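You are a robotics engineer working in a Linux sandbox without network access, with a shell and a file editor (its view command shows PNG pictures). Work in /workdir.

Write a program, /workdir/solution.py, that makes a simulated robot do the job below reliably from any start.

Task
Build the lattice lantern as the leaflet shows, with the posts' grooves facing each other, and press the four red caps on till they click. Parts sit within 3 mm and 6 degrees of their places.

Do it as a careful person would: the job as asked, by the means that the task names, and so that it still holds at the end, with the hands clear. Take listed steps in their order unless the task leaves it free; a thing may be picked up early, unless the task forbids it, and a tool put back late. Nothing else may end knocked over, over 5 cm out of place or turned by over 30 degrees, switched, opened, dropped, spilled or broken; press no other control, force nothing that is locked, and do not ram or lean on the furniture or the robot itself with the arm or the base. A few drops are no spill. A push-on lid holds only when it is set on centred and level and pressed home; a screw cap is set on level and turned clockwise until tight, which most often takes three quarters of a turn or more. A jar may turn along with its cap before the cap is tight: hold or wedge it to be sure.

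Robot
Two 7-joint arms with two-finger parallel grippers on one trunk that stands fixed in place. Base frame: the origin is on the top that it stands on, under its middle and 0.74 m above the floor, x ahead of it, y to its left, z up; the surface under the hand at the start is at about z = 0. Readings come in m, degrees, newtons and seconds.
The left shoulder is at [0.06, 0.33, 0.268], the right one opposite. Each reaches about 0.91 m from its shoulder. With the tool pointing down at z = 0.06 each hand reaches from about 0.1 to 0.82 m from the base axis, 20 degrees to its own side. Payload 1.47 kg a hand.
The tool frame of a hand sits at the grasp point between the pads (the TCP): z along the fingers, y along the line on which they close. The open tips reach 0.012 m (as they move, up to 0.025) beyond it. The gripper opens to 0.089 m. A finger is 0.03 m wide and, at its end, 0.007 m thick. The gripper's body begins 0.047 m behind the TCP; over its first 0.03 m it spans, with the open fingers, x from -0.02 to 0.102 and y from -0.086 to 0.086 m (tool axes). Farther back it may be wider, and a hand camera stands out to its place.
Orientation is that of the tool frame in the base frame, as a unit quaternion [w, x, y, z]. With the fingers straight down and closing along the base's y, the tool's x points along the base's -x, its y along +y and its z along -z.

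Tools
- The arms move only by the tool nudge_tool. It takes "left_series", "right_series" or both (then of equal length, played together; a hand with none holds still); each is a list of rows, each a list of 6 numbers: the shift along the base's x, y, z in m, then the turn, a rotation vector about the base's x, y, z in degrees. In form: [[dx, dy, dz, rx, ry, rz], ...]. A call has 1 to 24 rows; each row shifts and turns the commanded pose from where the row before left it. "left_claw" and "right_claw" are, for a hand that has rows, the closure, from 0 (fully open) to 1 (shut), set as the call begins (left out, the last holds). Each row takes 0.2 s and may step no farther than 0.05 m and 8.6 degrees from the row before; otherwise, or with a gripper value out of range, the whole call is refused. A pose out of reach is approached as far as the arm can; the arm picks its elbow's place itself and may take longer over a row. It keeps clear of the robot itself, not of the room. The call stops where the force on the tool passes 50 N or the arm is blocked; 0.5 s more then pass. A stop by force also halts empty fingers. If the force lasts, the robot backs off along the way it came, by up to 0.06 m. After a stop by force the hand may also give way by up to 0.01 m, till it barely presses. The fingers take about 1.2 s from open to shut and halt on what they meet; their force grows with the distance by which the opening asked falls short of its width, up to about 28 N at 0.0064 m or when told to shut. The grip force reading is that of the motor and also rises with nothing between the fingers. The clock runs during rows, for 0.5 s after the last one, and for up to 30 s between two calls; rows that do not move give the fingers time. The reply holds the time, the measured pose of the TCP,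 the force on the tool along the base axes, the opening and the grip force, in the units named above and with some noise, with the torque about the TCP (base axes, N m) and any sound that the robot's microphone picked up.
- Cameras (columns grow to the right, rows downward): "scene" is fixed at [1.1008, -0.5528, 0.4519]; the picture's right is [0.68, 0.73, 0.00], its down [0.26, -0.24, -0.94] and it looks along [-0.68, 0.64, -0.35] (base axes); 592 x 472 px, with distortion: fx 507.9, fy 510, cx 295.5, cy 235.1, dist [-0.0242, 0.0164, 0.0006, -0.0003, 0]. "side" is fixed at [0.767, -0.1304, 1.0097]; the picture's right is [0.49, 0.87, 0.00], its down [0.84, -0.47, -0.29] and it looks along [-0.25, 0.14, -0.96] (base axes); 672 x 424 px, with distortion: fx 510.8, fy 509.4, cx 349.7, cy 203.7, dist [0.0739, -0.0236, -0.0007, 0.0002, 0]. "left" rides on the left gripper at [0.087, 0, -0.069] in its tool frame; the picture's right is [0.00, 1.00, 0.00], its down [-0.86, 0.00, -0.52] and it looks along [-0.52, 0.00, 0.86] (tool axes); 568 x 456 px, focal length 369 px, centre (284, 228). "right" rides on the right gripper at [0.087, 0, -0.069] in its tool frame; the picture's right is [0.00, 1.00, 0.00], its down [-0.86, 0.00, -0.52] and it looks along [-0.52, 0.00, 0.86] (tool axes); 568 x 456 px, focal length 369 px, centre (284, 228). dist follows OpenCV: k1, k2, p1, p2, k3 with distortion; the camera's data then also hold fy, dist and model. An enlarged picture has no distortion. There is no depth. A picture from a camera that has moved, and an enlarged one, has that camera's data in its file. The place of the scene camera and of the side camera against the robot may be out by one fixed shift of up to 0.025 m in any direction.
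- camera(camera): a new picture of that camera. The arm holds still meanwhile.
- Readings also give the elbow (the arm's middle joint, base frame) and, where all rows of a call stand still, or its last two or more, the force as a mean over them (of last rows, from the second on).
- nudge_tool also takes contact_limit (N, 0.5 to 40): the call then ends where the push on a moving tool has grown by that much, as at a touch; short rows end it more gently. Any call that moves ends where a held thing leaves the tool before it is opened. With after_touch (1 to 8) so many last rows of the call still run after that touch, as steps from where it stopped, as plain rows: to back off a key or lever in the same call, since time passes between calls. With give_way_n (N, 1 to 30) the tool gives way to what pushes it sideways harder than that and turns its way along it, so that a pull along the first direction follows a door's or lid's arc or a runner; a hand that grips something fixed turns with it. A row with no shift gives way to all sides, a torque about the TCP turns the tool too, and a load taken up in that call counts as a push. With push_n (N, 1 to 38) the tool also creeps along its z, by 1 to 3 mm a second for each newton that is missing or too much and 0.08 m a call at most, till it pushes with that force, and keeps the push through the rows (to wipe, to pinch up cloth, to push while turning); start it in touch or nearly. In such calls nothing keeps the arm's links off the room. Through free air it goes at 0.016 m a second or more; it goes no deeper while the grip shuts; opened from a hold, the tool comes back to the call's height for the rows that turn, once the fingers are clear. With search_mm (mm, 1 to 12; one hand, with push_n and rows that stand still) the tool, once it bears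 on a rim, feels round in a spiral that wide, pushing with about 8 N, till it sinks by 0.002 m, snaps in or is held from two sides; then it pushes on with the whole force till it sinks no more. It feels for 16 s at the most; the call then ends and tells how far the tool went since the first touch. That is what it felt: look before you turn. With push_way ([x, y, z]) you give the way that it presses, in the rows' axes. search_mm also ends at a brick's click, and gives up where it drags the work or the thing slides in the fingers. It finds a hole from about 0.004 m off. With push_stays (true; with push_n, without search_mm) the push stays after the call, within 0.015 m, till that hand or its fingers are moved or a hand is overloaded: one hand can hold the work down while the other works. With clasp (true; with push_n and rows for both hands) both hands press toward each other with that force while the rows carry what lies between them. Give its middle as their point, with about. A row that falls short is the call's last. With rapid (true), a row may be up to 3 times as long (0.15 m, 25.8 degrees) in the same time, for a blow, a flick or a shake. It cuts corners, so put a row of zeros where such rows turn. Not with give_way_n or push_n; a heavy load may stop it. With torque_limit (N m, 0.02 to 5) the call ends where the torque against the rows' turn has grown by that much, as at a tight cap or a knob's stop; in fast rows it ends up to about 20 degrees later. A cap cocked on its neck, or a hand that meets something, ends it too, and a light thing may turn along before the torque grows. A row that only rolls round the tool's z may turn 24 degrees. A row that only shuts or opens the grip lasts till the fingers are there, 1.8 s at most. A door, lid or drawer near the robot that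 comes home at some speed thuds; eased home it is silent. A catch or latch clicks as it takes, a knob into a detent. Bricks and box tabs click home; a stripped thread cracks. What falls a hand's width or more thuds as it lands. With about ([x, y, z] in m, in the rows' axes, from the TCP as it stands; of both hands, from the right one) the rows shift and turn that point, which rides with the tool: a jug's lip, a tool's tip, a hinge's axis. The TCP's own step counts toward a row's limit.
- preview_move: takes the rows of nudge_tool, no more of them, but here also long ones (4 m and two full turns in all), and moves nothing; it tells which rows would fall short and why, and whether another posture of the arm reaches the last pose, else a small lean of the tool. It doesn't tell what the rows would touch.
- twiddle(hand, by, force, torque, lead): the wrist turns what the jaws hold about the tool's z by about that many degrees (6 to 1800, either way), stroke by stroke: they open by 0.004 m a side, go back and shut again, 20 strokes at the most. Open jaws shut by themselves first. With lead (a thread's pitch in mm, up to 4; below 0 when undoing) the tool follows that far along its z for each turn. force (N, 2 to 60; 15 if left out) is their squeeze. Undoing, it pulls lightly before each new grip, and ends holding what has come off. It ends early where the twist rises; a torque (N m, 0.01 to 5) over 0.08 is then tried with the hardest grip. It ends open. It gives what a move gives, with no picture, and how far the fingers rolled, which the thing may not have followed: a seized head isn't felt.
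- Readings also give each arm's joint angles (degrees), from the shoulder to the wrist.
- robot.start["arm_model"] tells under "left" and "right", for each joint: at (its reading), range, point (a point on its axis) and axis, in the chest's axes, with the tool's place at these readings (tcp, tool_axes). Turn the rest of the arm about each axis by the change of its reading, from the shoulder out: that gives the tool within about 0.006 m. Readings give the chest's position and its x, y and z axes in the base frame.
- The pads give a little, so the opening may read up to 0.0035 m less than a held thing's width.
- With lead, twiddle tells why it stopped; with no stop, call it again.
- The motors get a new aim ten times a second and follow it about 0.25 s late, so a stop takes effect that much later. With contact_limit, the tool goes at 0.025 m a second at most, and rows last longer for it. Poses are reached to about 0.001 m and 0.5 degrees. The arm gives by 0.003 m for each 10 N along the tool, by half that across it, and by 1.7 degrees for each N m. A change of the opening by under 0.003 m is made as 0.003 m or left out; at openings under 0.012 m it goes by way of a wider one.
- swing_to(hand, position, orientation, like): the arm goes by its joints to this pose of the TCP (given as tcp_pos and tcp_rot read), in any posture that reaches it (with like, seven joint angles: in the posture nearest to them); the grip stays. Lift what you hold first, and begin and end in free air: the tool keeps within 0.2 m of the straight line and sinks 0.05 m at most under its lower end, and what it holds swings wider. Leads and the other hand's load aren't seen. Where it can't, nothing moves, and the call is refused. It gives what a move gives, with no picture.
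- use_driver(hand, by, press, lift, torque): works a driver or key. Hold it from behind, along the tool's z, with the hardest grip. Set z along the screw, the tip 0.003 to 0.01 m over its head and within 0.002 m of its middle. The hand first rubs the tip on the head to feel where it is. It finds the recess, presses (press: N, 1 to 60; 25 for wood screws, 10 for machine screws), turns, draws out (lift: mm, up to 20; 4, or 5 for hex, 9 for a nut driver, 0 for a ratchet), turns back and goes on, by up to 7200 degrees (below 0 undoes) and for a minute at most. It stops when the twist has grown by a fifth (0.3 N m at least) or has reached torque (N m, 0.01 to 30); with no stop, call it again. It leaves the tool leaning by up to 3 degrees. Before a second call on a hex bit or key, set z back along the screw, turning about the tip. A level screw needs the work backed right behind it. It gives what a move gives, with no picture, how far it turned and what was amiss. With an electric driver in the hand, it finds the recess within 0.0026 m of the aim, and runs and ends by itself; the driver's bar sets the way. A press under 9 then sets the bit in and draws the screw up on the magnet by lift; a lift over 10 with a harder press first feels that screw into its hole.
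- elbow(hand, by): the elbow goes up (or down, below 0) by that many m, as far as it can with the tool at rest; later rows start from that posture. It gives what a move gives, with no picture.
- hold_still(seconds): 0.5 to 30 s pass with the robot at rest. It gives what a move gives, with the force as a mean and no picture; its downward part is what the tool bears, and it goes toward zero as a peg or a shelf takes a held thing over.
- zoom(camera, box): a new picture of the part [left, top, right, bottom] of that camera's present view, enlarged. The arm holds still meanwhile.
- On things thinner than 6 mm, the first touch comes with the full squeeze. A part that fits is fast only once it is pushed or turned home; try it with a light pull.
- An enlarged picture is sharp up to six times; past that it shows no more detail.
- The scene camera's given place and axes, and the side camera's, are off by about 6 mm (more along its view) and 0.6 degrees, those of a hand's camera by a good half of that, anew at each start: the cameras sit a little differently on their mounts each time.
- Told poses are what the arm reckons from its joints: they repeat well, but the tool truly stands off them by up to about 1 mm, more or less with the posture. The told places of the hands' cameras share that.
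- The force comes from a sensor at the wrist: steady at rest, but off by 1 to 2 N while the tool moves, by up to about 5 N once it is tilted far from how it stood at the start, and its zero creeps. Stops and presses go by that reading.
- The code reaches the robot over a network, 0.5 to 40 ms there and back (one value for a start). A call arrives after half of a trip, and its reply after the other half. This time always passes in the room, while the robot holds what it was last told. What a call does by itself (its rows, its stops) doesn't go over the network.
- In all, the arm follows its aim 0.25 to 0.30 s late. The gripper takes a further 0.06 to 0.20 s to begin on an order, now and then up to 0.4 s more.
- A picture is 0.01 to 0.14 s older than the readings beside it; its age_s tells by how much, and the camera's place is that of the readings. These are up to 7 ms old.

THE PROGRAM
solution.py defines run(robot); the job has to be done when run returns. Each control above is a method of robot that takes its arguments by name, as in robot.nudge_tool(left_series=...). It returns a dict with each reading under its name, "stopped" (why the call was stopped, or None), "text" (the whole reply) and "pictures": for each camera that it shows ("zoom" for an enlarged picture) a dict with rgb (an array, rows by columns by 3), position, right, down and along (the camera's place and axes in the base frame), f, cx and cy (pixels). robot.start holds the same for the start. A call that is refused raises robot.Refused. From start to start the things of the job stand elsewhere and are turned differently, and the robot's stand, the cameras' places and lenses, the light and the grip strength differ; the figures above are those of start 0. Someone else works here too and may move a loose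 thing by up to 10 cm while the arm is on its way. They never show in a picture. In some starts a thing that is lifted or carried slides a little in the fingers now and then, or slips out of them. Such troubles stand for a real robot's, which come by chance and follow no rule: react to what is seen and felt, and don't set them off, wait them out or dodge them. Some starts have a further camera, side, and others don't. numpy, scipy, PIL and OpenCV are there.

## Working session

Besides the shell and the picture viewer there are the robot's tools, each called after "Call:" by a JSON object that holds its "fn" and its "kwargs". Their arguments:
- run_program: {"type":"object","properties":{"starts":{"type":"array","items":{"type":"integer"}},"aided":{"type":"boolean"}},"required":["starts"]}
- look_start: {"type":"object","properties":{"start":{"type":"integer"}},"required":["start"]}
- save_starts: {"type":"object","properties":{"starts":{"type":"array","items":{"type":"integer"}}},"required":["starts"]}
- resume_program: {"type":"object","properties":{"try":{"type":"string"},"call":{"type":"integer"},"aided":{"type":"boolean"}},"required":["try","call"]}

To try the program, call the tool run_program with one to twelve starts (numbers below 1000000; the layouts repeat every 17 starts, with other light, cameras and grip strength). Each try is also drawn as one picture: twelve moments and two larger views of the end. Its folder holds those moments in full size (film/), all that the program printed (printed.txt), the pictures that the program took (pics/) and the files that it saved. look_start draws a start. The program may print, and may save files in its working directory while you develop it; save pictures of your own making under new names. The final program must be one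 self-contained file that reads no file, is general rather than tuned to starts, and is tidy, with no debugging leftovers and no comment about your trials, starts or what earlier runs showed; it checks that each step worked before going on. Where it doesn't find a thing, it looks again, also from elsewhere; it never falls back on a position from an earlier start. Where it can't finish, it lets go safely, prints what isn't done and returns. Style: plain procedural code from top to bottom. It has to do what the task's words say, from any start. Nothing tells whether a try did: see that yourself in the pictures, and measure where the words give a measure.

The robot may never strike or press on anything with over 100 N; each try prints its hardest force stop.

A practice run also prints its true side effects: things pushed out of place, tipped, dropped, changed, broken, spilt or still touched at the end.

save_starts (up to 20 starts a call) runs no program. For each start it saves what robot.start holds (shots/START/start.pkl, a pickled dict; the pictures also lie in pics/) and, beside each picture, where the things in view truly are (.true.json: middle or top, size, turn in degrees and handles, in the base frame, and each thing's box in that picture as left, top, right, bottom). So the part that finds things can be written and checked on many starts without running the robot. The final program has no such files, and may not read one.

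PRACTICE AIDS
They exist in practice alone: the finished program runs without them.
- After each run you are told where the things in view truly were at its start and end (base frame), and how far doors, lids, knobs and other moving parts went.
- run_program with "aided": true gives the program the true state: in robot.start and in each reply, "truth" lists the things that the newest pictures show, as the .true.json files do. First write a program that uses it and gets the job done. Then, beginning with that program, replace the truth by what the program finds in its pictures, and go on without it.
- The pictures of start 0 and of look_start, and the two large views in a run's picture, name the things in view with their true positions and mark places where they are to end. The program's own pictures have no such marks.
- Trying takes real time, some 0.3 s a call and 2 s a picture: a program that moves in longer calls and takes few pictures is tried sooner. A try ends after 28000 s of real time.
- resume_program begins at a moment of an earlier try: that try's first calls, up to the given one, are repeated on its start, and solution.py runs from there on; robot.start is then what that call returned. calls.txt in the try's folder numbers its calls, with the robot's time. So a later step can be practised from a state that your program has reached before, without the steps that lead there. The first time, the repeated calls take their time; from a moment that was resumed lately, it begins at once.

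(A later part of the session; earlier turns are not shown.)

```bash
cd /workdir && cat src/65_measure.py && sed -n 100,256p src/70_steps.py
```

```text
# ---------------------------------------------------------------- measuring from close by

def look_twice(hand, points):
    """Two pictures, enlarged to these points, from a little to either side of where the hand is."""
    middle, views = tool(hand), []
    level = np.eye(3)[int(abs(middle[2, 1]) < 0.9)]
    for side in (1, -1):
        poses = (middle @ shift(*level * side * reach) for reach in (0.025, 0.012))
        glide(hand, next((pose for pose in poses if can_slide(hand, pose)), middle))
        views.append(snap(hand, points))
    return views


def around(kind, pose, margin):
    """The corners of a box round the part."""
    corners = SHAPES[kind]["corners"]
    return carry(pose, box_corners(np.array([[corners.min(axis=0) - margin, corners.max(axis=0) + margin]]))[0])


def like(kind, pose, old):
    """The pose, turned in one of the ways that leave the part as it is, so that it comes nearest to an old one."""
    flips = [np.eye(4)] + [shift(z=2 * SHAPES[kind]["middle"][2]) @ turn("x", 180)] * (kind in ("rail", "panel"))
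    yaws = range(0, 360, 1 if kind in ROUND else STEPS[kind]["same"])
    poses = (pose @ flip @ turn("z", yaw) for flip in flips for yaw in yaws)
    return max(poses, key=lambda turned: np.vdot(turned[:3, :3], old[:3, :3]))


def apart(kind, a, b):
    """The distance between the middles of a part at two poses, and the angle between them."""
    middle = shift(*SHAPES[kind]["middle"])
    return gap(a @ middle, like(kind, b, a) @ middle)


def home_of(kind, seat, pose):
    """The pose, in the base's frame, in which a part that is turned about like this fills a seat."""
    return inv(loose("base")[0]["pose"]) @ like(kind, free_seats(kind)[seat][0], pose)


def measure_part(hand, part):
    """Measures the part in front of the hand."""
    kind, pose = part["kind"], part["pose"]
    views = look_twice(hand, around(kind, pose, 0.014))
    near = shift(*carry(pose, SHAPES[kind]["middle"])) @ turn("z", heading(ROOM["mat"]))
    poses = find(views, kind, 1, standing(part), near, (0.01, 0.01), [(pose, 0)], [(near, (0.02, 0.02, 0.008))])
    dbg("measured", kind, mmdeg(pose), "->", *map(mmdeg, poses), versus(kind, poses))  #DBG
    if not poses:
        ROOM["doubted"].append((kind, pose))
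        raise Lost(f"the {kind} is not where it was")
    part["pose"] = like(kind, poses[0], pose)


def inspect(part):
    """Measures a part from close by, from wherever a hand can see it."""
    part["inspected"] = True
    middle = carry(part["pose"], SHAPES[part["kind"]]["middle"])
    choices = [(hand, aimed(hand, middle, 0.2, yaw, pitch))
               for hand, yaw, pitch in product(HANDS, range(0, 360, 45), (0, 25))]
    map_room("left", part, parked=True)
    hand = go_to(choices, [2 * (not in_sight(hand, pose, middle)) for hand, pose in choices])
    if hand:
        measure_part(hand, part)


def snap_lantern(points):
    """The fixed camera's view of these points, placed by the lantern's edges, in a list that may be empty."""
    if not ROOM["scene"]["placed"]:
        return []
    view = snap_scene(points)
    held = [(arm["held"]["kind"], tool(hand) @ arm["hold"]) for hand, arm in ARMS.items() if arm["held"]]
    motion, support, _ = fit([view], [(part["kind"], part["pose"]) for part in built()], standing(*built()) + held,
                             (1.5, 1.5, 1.5, 0.01, 0.01, 0.01))
    dbg("  scene", mmdeg(motion), support)  #DBG
    return [dict(view, pose=inv(motion) @ view["pose"]) if support > 0.4 else view]


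def measure_hold(hand, below):
    """Measures how the part, held over a point, sits between the fingers. Returns whether it could be seen."""
    arm = ARMS[hand]
    kind = arm["held"]["kind"]
    box = around(kind, tool(hand) @ arm["hold"], 0.015)
    views = [dict(snap(hand, box), held=[]), *snap_lantern(np.r_[box, below + 0.05 * STAR])]
    pose, pads = views[0]["tool"] @ arm["hold"], views[0]["tool"] @ shift(z=0.012)
    down = pads[:3, 1] * pads[2, 1] - [0, 0, 1]
    slips = [*(0.6 * SAG * pads[:3, :3] @ [x, 0, z] for x, z in product((0, 1, -1), repeat=2)), SAG * down]
    narrow, wide = (1, 0.5, 2, 0.7, 2, 1.5), (5, 1, 5, 1.5, 8, 4)
    tries = [(pose, narrow, 0), (pose, LEANING, 0.2)] + [(shift(*slip) @ pose, wide, 0.12) for slip in slips]
    fits = scored_fits(views, kind, standing(), tries, pads)
    motion, support, _ = fit(views, [(kind, fits[0]["pose"])], standing(), narrow, pads)
    dbg("hold", kind, *[(mmdeg(inv(pads) @ f["pose"] @ inv(pose) @ pads), round(2 - float(f["cost"]), 2), round(float(f["support"]), 2)) for f in fits[:2]], mmdeg(inv(pads) @ motion @ pads), support, versus(kind, [pose, motion @ fits[0]["pose"]]))  #DBG
    if support < 0.4:
        return False
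    arm["hold"] = inv(views[0]["tool"]) @ motion @ fits[0]["pose"]
    distance, angle = apart(kind, pose, motion @ fits[0]["pose"])
    if distance > 0.006 or angle > 5:
        raise Setback(f"the {kind} has slid in the fingers")
    return True


def anchors(kind, goal):
    """The built parts that a seat is made of, each with the point where the new part first meets it."""
    corners, found = SHAPES[kind]["corners"], []
    for part in built():
        if part["kind"] == STEPS[kind]["host"]:
            middle = carry(inv(goal), part["pose"][:3, 3])[:2]
            nearest = np.clip(middle, corners.min(axis=0)[:2], corners.max(axis=0)[:2])
            mouth = corners[:, 2].min() + STEPS[kind]["depth"]
            found.append((norm(middle - nearest), part, carry(goal, [*nearest, mouth])))
    return [(part, point) for distance, part, point in found if distance < min(entry[0] for entry in found) + 0.02]


def sight_of(hand, pose, hosts):
    """How many points on the hosts' edges, near their anchors, the camera would see from this tool pose."""
    arm = ARMS[hand]
    view = mount_view(dict(arm["lens"], camera=hand, tool=pose, width=NOW[hand + "_width"]))
    parts = [part for part, _ in hosts]
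    others = standing(*parts) + [(arm["held"]["kind"], pose @ arm["hold"])]
    points = visible_edges(view, [(part["kind"], part["pose"]) for part in parts], others, 10000)[0]
    return sum(np.sqrt(np.sum(norm(points - anchor, axis=1) < 0.05)) for _, anchor in hosts)


def measure_lantern(views):
    """Moves all that is built to where the views show it. Returns whether they do."""
    parts, base = built(), loose("base")[0]["pose"]
    level = shift(z=MAT_TOP - base[2, 3])
    items, pivot = [(part["kind"], level @ part["pose"]) for part in parts], level @ base @ shift(z=0.026)
    fits = [fit(views, items, standing(*parts), (wide, wide, 1, 0.02, 0.02, 0.7 * wide), pivot) for wide in (1.5, 6)]
    motion, support, _ = fits[int(fits[1][1] > fits[0][1] + 0.1)]
    dbg("lantern", *[(mmdeg(inv(pivot) @ f[0] @ pivot), round(float(f[1]), 2)) for f in fits])  #DBG
    for part in parts if support > 0.35 else []:
        part["pose"] = motion @ level @ part["pose"]
    return support > 0.35


def measure_seat(hand, kind, goal):
    """Where a seat, thought to be at goal, truly is, from pictures taken with the part held over it."""
    base = loose("base")[0]
    home, hosts = inv(base["pose"]) @ goal, anchors(kind, goal)
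    poses = [tool(hand) @ shift(aside, 0, -back) for aside in (0, 0.06, -0.06) for back in (0.05, 0.1)]
    poses = [tool(hand)] + [pose for pose in poses if can_slide(hand, pose, 0.01)]
    sights = np.array([sight_of(hand, pose, hosts) for pose in poses])
    glide(hand, poses[np.argmax(sights >= 0.8 * sights.max())])
    whole = STEPS[kind]["host"] in ("base", "frame")
    points = [around(part["kind"], part["pose"], 0) if whole else anchor + 0.03 * STAR for part, anchor in hosts]
    views = [snap(hand, np.concatenate(points)), *look_twice(hand, np.concatenate(points))]
    if not measure_lantern(views):
        measure_hold(hand, goal[:3, 3])
        raise Lost("the lantern is not where it was")
    goal = base["pose"] @ home
    planned, seen = [], []
    for part, anchor in anchors(kind, goal):
        motion = np.eye(4)
        if part is not base:
            change, support, _ = fit(views, [(part["kind"], part["pose"])], standing(part),
                                     (1, 1, 0.5, 0.3, 0.3, 2), shift(*anchor))
            part["pose"] = change @ part["pose"] if support > 0.4 else part["pose"]
            motion = like(part["kind"], part["pose"], base["pose"] @ part["home"]) @ inv(base["pose"] @ part["home"])
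            dbg("  host", part["kind"], mmdeg(shift(*-anchor) @ change @ shift(*anchor)), support, "total", mmdeg(shift(*-anchor) @ motion @ shift(*anchor)), versus(part["kind"], [part["pose"]]))  #DBG
        planned.extend(anchor + 0.003 * np.r_[np.eye(3)[:2], -np.eye(3)[:2]])
        seen.extend(carry(motion, planned[-4:]))
    before, after = np.mean(planned, axis=0), np.mean(seen, axis=0)
    spin = np.vdot((planned - before) @ [1, 1j, 0], (seen - after) @ [1, 1j, 0])
    dbg("seat", kind, "sights", sights, "moved", (after - before) * 1000, np.angle(spin, deg=True), "base", versus("base", [base["pose"]]))  #DBG
    return shift(*after) @ turn("z", np.angle(spin, deg=True)) @ shift(*-before) @ goal


def measure_fit(hand, part, home):
    """How far a part that the hand has just left is from its seat: sideways, upwards and by its turn."""
    kind, base = part["kind"], loose("base")[0]
    map_room(hand)
    if box_room(tool(hand), hand_boxes(FULL_OPENING)) > 0.005:
        open_to(hand, FULL_OPENING)
    views = look_twice(hand, around(kind, base["pose"] @ home, 0.015))
    measure_lantern(views)
    goal, spread = base["pose"] @ home, (1.5, 1.5, 2, 1.5, 1.5, 2)
    views += snap_lantern(around(kind, goal, 0.04))
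    tries = [(goal, spread, 0), (part["pose"], spread, 0.05), (goal, LEANING, 0.2)]
    fits = scored_fits(views, kind, standing(part), tries)
    part["pose"] = turn_right(views, kind, fits[0]["pose"], standing(part))
    off = carry(part["pose"], SHAPES[kind]["middle"]) - carry(goal, SHAPES[kind]["middle"])
    dbg("seated", kind, off * 1000, apart(kind, goal, part["pose"])[1], [(round(2 - float(f["cost"]), 2), round(float(f["support"]), 2), f["handicap"]) for f in fits], versus(kind, [part["pose"]]))  #DBG
    if fits[0]["support"] < 0.35:
        raise Lost(f"the {kind} is not seen in its seat")
    return norm(off[:2]), off[2], apart(kind, goal, part["pose"])[1]


    else:
        short = advance(hand, shift(*step + RUN_UP * unit(step)) @ touch, 4)
        step = step - np.clip(short, 0, norm(step)) * unit(step)
    dbg("leg", step_to(hand, touch) * 1000, NOW[hand + "_contact_force"])  #DBG
    withdraw(hand)
    part["pose"] = shift(*step) @ part["pose"]
    inspect(part)


def let_go(hand):
    """Opens the fingers as far as there is room for and draws them back."""
    arm = ARMS[hand]
    arm["held"]["pose"] = tool(hand) @ arm["hold"]
    widths = [min(arm["width"] + play, FULL_OPENING) for play in (0.024, 0.014, RELEASE)]
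    open_to(hand, next((width for width in widths if box_room(tool(hand), swept_hand(width)) > 0.002), widths[-1]))
    arm["held"] = None
    withdraw(hand)


def feel_in(hand, kind, goal):
    """Lowers the held part into its seat's mouth, trying a little to each side where it lands on the rim."""
    arm, depth = ARMS[hand], STEPS[kind]["depth"]
    trials = [np.multiply(trial, sign) for trial in TRIALS[(arm["tries"] - 1) % len(TRIALS)] for sign in (1, -1)]
    for x, y, yaw in np.array([(0, 0, 0), *trials]) * STEPS[kind]["play"]:
        aim = goal @ twist([x, y, 0, 0, 0, yaw / 0.05]) @ inv(arm["hold"])
        for above in (0.008, 0.004, 0.002):
            if advance(hand, shift(z=depth + above) @ aim, 4, 0.025 if above > 0.005 else 0.01) > 0.0025:
                raise Setback(f"the {kind} met something above its seat")
        free = push_on(hand)
        off = step_to(hand, shift(z=depth + 0.002) @ aim) * [1e3, 1e3, 1e3, 1, 1, 1]  #DBG
        short = advance(hand, shift(z=depth - 0.006) @ aim, 3, 0.003)
        dbg("feel", np.array([x, y, yaw]) * 1000, "off", off, "sunk", 6 - short * 1000, "force", push_on(hand) - free, (np.array(NOW[hand + "_moment"]) * 100))  #DBG
        if short < 0.003:
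            return aim, free
        slide(hand, shift(z=0.006) @ tool(hand), 0.03)
    raise Setback(f"the {kind} did not go in")


def push_home(hand, kind, aim, free, rise):
    """Lowers a part that has entered its seat until it is home, or as far as the fingers may go."""
    end = shift(z=rise if rise else -0.0015) @ aim
    while tool(hand)[2, 3] > end[2, 3] + 0.007:
        if advance(hand, shift(z=max(tool(hand)[2, 3] - end[2, 3] - 0.03, 0.004)) @ end, 8) > 0.0015:
            break
    for limit in (5, 15, 30):
        short = advance(hand, end, limit, 0.005)
        push = push_on(hand)[2] - free[2]
        dbg("push", limit, "short", short * 1000, "force", np.array(NOW[hand + "_contact_force"]) - free)  #DBG
        if short < 0.0026:
            break
    nudge(hand, [[0, 0, max(push, 0) / STIFFNESS, 0, 0, 0]])


def press(part, home):
    """Presses a part down from above with shut fingers. Returns the hand, and how far above its seat the part ends."""
    kind, goal = part["kind"], loose("base")[0]["pose"] @ home
    rim_point = [0, dict(cup=0.0226, frame=0.055).get(kind, 0), SHAPES[kind]["corners"][:, 2].max()]
    rim_points = [carry(turn("z", yaw), rim_point) for yaw in range(0, 360, 90)]
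    top = max(rim_points, key=lambda point: part["pose"][2, :3] @ point)
    poses = np.array([shift(*carry(part["pose"], top)) @ pointing(heading(goal) + yaw) @ shift(z=-finger_tip(0))
                      for yaw in range(0, 360, 30)])
    ways = []
    for hand in HANDS:
        map_room(hand, part, parked=True)
        costs, (_, drawn, _) = access(hand, poses, shift(z=0.02))
        ways += [dict(hand=hand, pose=pose, joints=joints, cost=cost + np.abs(joints - joints_now(hand)).max() / 200)
                 for pose, joints, cost in zip(poses, drawn, costs) if box_room(pose, swept_hand(0)) > 0.003]
    way = min(ways, key=cost_of, default=dict(cost=np.inf))
    if way["cost"] == np.inf:
        raise Setback(f"the {kind} cannot be pressed")
    hand, pose = way["hand"], way["pose"]
    take_turn(hand)
    open_to(hand, 0)
    with shunning(hand, pose):
        travel(hand, pose @ shift(z=-BACK), way["joints"])
    for back in (0.025, 0.008):
        advance(hand, pose @ shift(z=-back), 5)
    free = push_on(hand)[2]
    for force in (18, 29, 38) if kind == "cap" else (18,):
        advance(hand, pose @ shift(z=0.03), max(force + free - push_on(hand)[2], 2), 0.004)
        dbg("stage", force, NOW[hand + "_contact_force"], NOW["clicks"])  #DBG
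        if NOW["clicks"]:
            break
    proud = tool(hand)[2, 3] - finger_tip(0) - carry(goal, top)[2]
    dbg("pressed", kind, hand, "by", (pose[2, 3] - tool(hand)[2, 3]) * 1000, "proud", proud * 1000, push_on(hand), NOW["clicks"])  #DBG
    slide(hand, pose @ shift(z=-BACK), 0.06)
    return hand, proud


def settle(hand, part, seat, home):
    """Checks a part in its seat, and presses it home if it is not. A cap is home once it has clicked."""
    kind = part["kind"]
    aside, proud, angle = measure_fit(hand, part, home)
    for _ in range(3):
        if aside > 0.005 or angle > 12 or (NOW["clicks"] if kind == "cap" else proud < 0.002):
            break
        hand, proud = press(part, home)
        if not NOW["clicks"]:
            aside, _, angle = measure_fit(hand, part, home)
    if kind == "cap" and NOW["clicks"]:
        part["pose"] = loose("base")[0]["pose"] @ home
    elif aside > 0.003 or proud > 0.002 or angle > 5:
        part["misfit"] = True
        raise Setback(f"the {kind} does not sit right")
    elif kind == "cap":
        print("A cap was pressed down fully, but no click was heard.")
    part.update(seat=seat, home=home)


def deliver(hand):
    """Builds the held part in, or lays it down where it can be taken better."""
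    arm = ARMS[hand]
    part, kind = arm["held"], arm["held"]["kind"]
    take_turn(hand)
    ways = seating(hand, kind, arm["hold"], arm["width"]) if arm["seat"] is not None and arm["tries"] < 5 else {}
    if not ways:
        return lay_down(hand)
    seat = arm["seat"] if arm["seat"] in ways else min(ways, key=lambda number: ways[number]["cost"])
    way, hover = ways[seat], shift(z=STEPS[kind]["depth"] + HOVER)
    home = home_of(kind, seat, way["goal"])
    arm["tries"] += 1
    dbg("DELIVER", kind, "seat", seat, "rise", way["rise"], "q", way["joints"].round())  #DBG
    with shunning(hand, way["goal"] @ inv(arm["hold"])):
        travel(hand, hover @ way["goal"] @ inv(arm["hold"]), way["joints"])
        goal = measure_seat(hand, kind, way["goal"])
        glide(hand, hover @ goal @ inv(arm["hold"]))
        if not measure_hold(hand, goal[:3, 3] + [0, 0, STEPS[kind]["depth"]]):
            arm["tries"] += 1
            raise Setback(f"the {kind} is not seen in the hand")
    NOW["clicks"] = 0
    try:
        push_home(hand, kind, *feel_in(hand, kind, goal), way["rise"])
    except Setback:
        lift(hand, HOVER)
        raise
    let_go(hand)
    settle(hand, part, seat, home)


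def lay_down(hand):
    """Lays the held part on a free spot of the mat."""
    arm, way = ARMS[hand], stopover(hand)
    part = arm["held"]
    dbg("LAY DOWN", mmdeg(way["goal"]), way["rise"])  #DBG
    map_room(hand)
    with shunning(hand, way["goal"] @ inv(arm["hold"])):
        travel(hand, shift(z=0.025 + HOVER) @ way["goal"] @ inv(arm["hold"]), way["joints"])
    measure_hold(hand, way["goal"][:3, 3])
    pose = shift(z=way["rise"]) @ way["goal"] @ inv(arm["hold"])
    advance(hand, shift(z=0.005) @ pose, 5)
    advance(hand, pose, 3, 0.005)
    ROOM["fumbled"].append((part["kind"], part["pose"]))
    arm["shunned"].append(part["pose"] @ inv(arm["hold"]))
    let_go(hand)
    part["pose"] = way["goal"]
```

```bash
cd /workdir && cat src/80_run.py && sed -n 95,162p src/60_plan.py && cat logv.py && cat /tmp/t41.py; nproc
```

```text
# ---------------------------------------------------------------- the job

def holder():
    """The hand that holds a part, or None. A part that has left the fingers is looked for."""
    for hand, arm in ARMS.items():
        if arm["held"]:
            push_on(hand)
            if NOW[hand + "_width"] > max(arm["width"] / 3, 0.003):
                return hand
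            part, arm["held"] = arm["held"], None
            PARTS[:] = [known for known in PARTS if known is not part]
            raise Lost(f"the {part['kind']} has left the fingers")
    return None


def to_do():
    """The kinds of parts that are still to be built in, in the leaflet's order."""
    return [kind for kind in STEPS if sum(part["kind"] == kind for part in built()) < COUNTS[kind]]


def knocked_out(views, part):
    """Whether the views show a part, which merely stood in its seat, somewhere else."""
    kind, pose = part["kind"], part["pose"]
    near = shift(*carry(pose, SHAPES[kind]["middle"]))
    poses = find(views, kind, 1, standing(part), near, (0.2, 0.2), [(pose, -0.2)], [(near, (0.08, 0.08, 0.02))])
    return any(apart(kind, pose, found)[0] > 0.006 for found in poses)


def look_again(variant):
    """Surveys the work area anew, and finds the lantern and the loose parts in it."""
    views = survey(variant)
    if not measure_lantern(views):
        base = loose("base")[0]["pose"]
        for found in find(views, "base", 1, standing(*built()), ROOM["mat"], MAT_HALF):
            for part in built():
                part["pose"] = like("frame", found, base) @ inv(base) @ part["pose"]
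    inside = [part for kind in ("cup", "candle") for part in built() if part["kind"] == kind]
    if all(part["kind"] != "panel" for part in built()):
        for part in dropwhile(lambda part: not knocked_out(views, part), inside):
            dbg("KNOCKED OUT", part["kind"])  #DBG
            del part["seat"]
    kind = to_do()[0]
    NOW.setdefault("dbg surveys", {})[NOW["calls"]] = (kind, [_slim(v) for v in views], _copy.deepcopy(PARTS))  #DBG
    for name in [kind, *(name for name in STEPS if name != kind)]:
        take_stock(views, [name], kind)


def work_on(kind):
    """Does the next thing that brings a part of this kind nearer to its seat."""
    hand = holder()
    if hand:
        return deliver(hand)
    if not loose(kind):
        raise Lost(f"no {kind} is seen")
    for part, (seat, goals) in product(loose(kind), free_seats(kind).items()):
        distance, angle = apart(kind, goals[0], part["pose"])
        if distance < 0.006 and angle < 10 and "misfit" not in part:
            home = home_of(kind, seat, part["pose"])
            part.update(pose=like(kind, part["pose"], goals[0]), misfit=True)
            NOW["clicks"] = 0
            return settle(press(part, home)[0], part, seat, home)
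    way, stuck = choose(kind)
    for part in loose(kind):
        on_table = carry(part["pose"], SHAPES[kind]["corners"])[:, 2].min() < MAT_TOP / 2
        if "inspected" not in part and (on_table or any(part is one for one in stuck)):
            return inspect(part)
    for part in stuck:
        plan = dragging(part)
        if plan:
            return drag(part, plan)
    if way is None:
        raise Lost(f"no {kind} can be gripped where it lies")
    fetch((kind == "rail" and way["seat"] is None and making_way()) or way)


def build():
    """Fits the parts in their order, until all are in or the attempts for one kind are used up."""
    attempts = {kind: 20 + 8 * COUNTS[kind] for kind in STEPS}
    lost, surveys = False, 0
    while to_do() and attempts[to_do()[0]]:
        attempts[to_do()[0]] -= 1
        try:
            if lost:
                look_again(surveys)
                lost, surveys = False, surveys + 1
            work_on(to_do()[0])
        except Setback as setback:
            print(f"Trying again: {setback}.")
            dbg("SETBACK", setback)  #DBG
            lost = isinstance(setback, Lost)


def stand_clear():
    """Lays down what a hand still holds, and parks both arms."""
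    for _ in range(4):
        with suppress(Setback):
            hand = holder()
            if hand:
                take_turn(hand)
                lay_down(hand)
    for hand in HANDS * 2:
        with suppress(Setback):
            park(hand)


def run(robot):
    try:
        get_ready(robot)
        build()
    except Setback as setback:
        print(f"Giving up: {setback}.")
    stand_clear()
    print(f"Not done: {', '.join(to_do())}." if to_do() else "The lantern is built.")


    line = np.linspace(point, (pose @ ARMS[hand]["mount"])[:3, 3], 24)[3:]
    return ROOM["tree"].query(line)[0].min() > 0.008


def pickings(hand, kind, pose):
    """The ways in which this hand can take a part that lies at this pose."""
    ways = []
    fallen = kind == "panel" and pose[2, 2] < 0.97
    for grip in SHAPES[kind]["grips"] + (SHAPES[kind]["hooks"] if fallen else []):
        if pose[2, :3] @ grip["grab"][:3, 2] > -grip["slope"]:
            continue
        grab = pose @ grip["grab"]
        back = grab @ shift(z=-BACK)
        if floor_room(grab, hand_boxes(grip["width"])) < 0.001 or box_room(back, hand_boxes(FULL_OPENING)) < 0.006:
            continue
        if any(box_room(shift(z=z) @ grab, hand_boxes(grip["width"])) < 0.003 for z in (0.025, 0.05, 0.075)):
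            continue
        for play in grip["plays"]:
            opening = grip["width"] + play
            room = box_room(grab, swept_hand(opening)) if floor_room(grab, hand_boxes(opening)) > 0.001 else 0
            if room > min(play / 5, 0.004):
                cost = grip["cost"] + max(1 - room / 0.008, 0) + 0.004 / play + 3 * abs(grab[2, 1])
                cost += 2 * (not in_sight(hand, back, carry(grab, [0, 0, 0.01])))
                ways.append(dict(grip, hand=hand, opening=opening, cost=cost))
                break
    if not ways:
        return []
    costs, (_, drawn, _) = access(hand, np.array([pose @ way["grab"] for way in ways]), shift(z=0.06))
    return [dict(way, cost=way["cost"] + cost, joints=joints)
            for way, cost, joints in zip(ways, costs, drawn) if cost < np.inf]


def placing(hand, hold, width, goals, depth, drop):
    """The best way to set a held part into one of these poses, or None: the goal, and how far above it to let go."""
    goals = goals[(goals @ inv(hold))[:, 2, 2] < 0.1]
    if not len(goals):
        return None
    poses = goals @ inv(hold)
    costs, (_, _, above) = access(hand, poses, shift(z=depth + HOVER))
    best, hand_in, hand_out = dict(cost=np.inf), hand_boxes(width), swept_hand(width + RELEASE)
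    for number in np.argsort(costs):
        for rise in np.arange(0, drop + 0.001, 0.002):
            cost, pose = costs[number] + rise * 100, shift(z=rise) @ poses[number]
            if cost >= best["cost"]:
                break
            room = box_room(pose, hand_out) if floor_room(pose, hand_out) > 0.0005 else 0
            if room > 0.001 and all(box_room(shift(z=z) @ pose, hand_in) > 0.001 for z in (0.015, 0.03, 0.05)):
                cost += max(1 - room / 0.006, 0) + 1.5 * (pose[2, 0] < -0.8)
                best = min(best, dict(cost=cost, goal=goals[number], rise=rise, joints=above[number]), key=cost_of)
    return best if best["cost"] < np.inf else None


def seating(hand, kind, hold, width):
    """For each free seat that this hand can fill with a part so held, the best way.

    A post that cannot go in with its grooves facing the others is stood there anyhow, to be taken again from above.
    """
    ways, step = {}, STEPS[kind]
    for seat, goals in free_seats(kind).items():
        way = placing(hand, hold, width, goals, step["depth"], step["drop"])
        if not way and kind == "post":
            way = placing(hand, hold, width, goals @ [turn("z", yaw) for yaw in (90, 180, 270)], step["depth"], 0)
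            way = way and dict(way, cost=way["cost"] + DETOUR / 2)
        if way:
            ways[seat] = way
    return ways


exec(open('/workdir/off.py').read())
def dbg(*a): print(*a)
def mmdeg(T):
    x=untwist(T); return '(%.1f %.1f %.1f|%.2f %.2f %.2f)'%(*(x[:3]*1e3),*np.degrees(x[3:]))
def open_log(run):
    global LOG,RUN
    RUN=run if '/' in run else sorted(glob.glob('/workdir/runs/%s*'%run))[-1]
    LOG=pickle.load(open(RUN+'/log.pkl','rb')); ARMS.update(LOG['arms']); TONES.update(LOG.get('tones') or {h:ARMS[h]['mat tone'] for h in HANDS}); ROOM['mat']=LOG['mat']; _V.clear(); return LOG
_V={}
def picfile(n):
    fs=sorted(glob.glob(RUN+'/pics/*.png'),key=lambda f:int(f.split('/')[-1].split('_')[0])); fs=[f for f in fs if not f.split('/')[-1].startswith('000')]
    pics=[c[0] for c in LOG['calls'] if c[1] in('camera','zoom')]
    return fs[pics.index(n)+len(fs)-len(pics)]
def full(v):
    v=dict(v); v['image']=np.float32(cv2.imread(picfile(v['call']))[...,::-1])
    v.setdefault('camera',v.get('hand'))
    if v['camera']=='scene':
        v['clear']=np.ones(v['image'].shape[:2],np.float32)
        for T,w in v['hands']:
            for c in carry(T,box_corners(hand_boxes(w))): blank_out(v,c)
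        return v
    a=ARMS[v['camera']]; keep=a['mount']; a['mount']=inv(v['tool'])@v['pose']; mount_view(v); a['mount']=keep
    return v
def calls(a=0,b=10**9):
    for n,name,k,r in LOG['calls']:
        if a<=n<=b:
            h=k.get('hand') or k.get('camera') or ('left' if 'left_series' in k else 'right')
            s=''
            if name=='nudge_tool':
                R=np.array(k[h+'_series']); s='%d rows sum %s'%(len(R),np.r_[R.sum(0)[:3]*1e3,R.sum(0)[3:]].round(1).tolist())+''.join(' %s=%s'%(x,np.round(y,3)) for x,y in k.items() if 'series' not in x)
            if name=='swing_to': s='like %s'%np.round(k['like']).astype(int).tolist()
            if h+'_tcp_pos' in r: s+=' -> %s F%s M%s w%.1f'%((np.array(r[h+'_tcp_pos'])*1e3).round(1).tolist(),r[h+'_contact_force'],r[h+'_moment'],r[h+'_width']*1e3)+(' q%s'%np.round(r[h+'_joint angles']).astype(int).tolist() if name=='swing_to' else '')
            print(n,name[:5],h[0],s,(r.get('stopped') or '')[-60:])
def fits_at(n,who=None): return [f for f in LOG['fits'] if f['at']==n and (who is None or f['who']==who)]
def show(f,s=1,crop=None,moved=True):
    items=[(k,(f['result'][0] if moved else np.eye(4))@p) for k,p in f['items']]
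    return [draw(full(v),items,f['others']+v['held'],s=s,crop=crop) for v in f['views']]
def restore(n):
    import copy
    P,A,R=copy.deepcopy(LOG['snaps'][n]); PARTS[:]=P; [ARMS[h].update(A[h]) for h in A]; ROOM.update(R); ROOM['scene']=LOG.get('scene')
    for c in LOG['calls']:
        if c[0]<=n: NOW.update(c[3])
    if 'grips' not in SHAPES['cup']: make_grips()
def versus(*a): return ''
exec(open('/workdir/logv.py').read())
import json
L=open_log('035_start146'); restore(min(L['snaps']))
def pv(n,cam):
    f=glob.glob('/workdir/runs/034_start146/pics/%d_*.png'%n)[0]; c=json.load(open(f[:-3]+'json')); c['rgb']=cv2.imread(f)[...,::-1]
    if 'f' not in c: print(c)
    v=to_view(c); v.update(camera=cam,tool=v['pose']@inv(TOLD_MOUNT),width=FULL_OPENING); return mount_view(v)
_t=turn_right; turn_right=lambda v,k,p,o:p; cup=loose('cup')[0]; others=standing(cup)
surv=[pv(n,'left' if n<155 else 'right') for n in (141,144,148,151,156,160,163,166)]
take_stock(surv,['cup'],'cup'); cup=loose('cup')[0]; pose=cup['pose']; print('survey',mmdeg(pose),pose[2,2],'->',turn_cup(surv,pose,others)[2,2])
ims=[]
for a,b in ((172,175),(181,184),(190,193),(198,201),(241,244)):
    best=None
    if a==241: pose=loose('base')[0]['pose']@shift(z=0.026)
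    for cam in HANDS:
        V=[pv(a,cam),pv(b,cam)]; near=shift(*carry(pose,SHAPES['cup']['middle']))
        f=scored_fits(V,'cup',others,[(pose,SHAPES['cup']['doubt'],0),(pose,LEANING,0.1)])[0]
        if best is None or f['cost']<best[0]['cost']: best=(f,V,cam)
    f,V,cam=best; p2=turn_cup(V,f['pose'],others); print(a,cam,mmdeg(f['pose']),round(f['cost'],2),round(f['support'],2),'up',f['pose'][2,2].round(2),'->',p2[2,2].round(2),carry(p2,SHAPES['cup']['middle'])*1e3)
    ims.append(np.vstack([draw(V[0],[('cup',p)],others,s=1) for p in (f['pose'],p2)])); pose=f['pose']
cv2.imwrite('v/a.png',cv2.resize(np.hstack(ims),None,fx=.6,fy=.6,interpolation=cv2.INTER_AREA))
2
```

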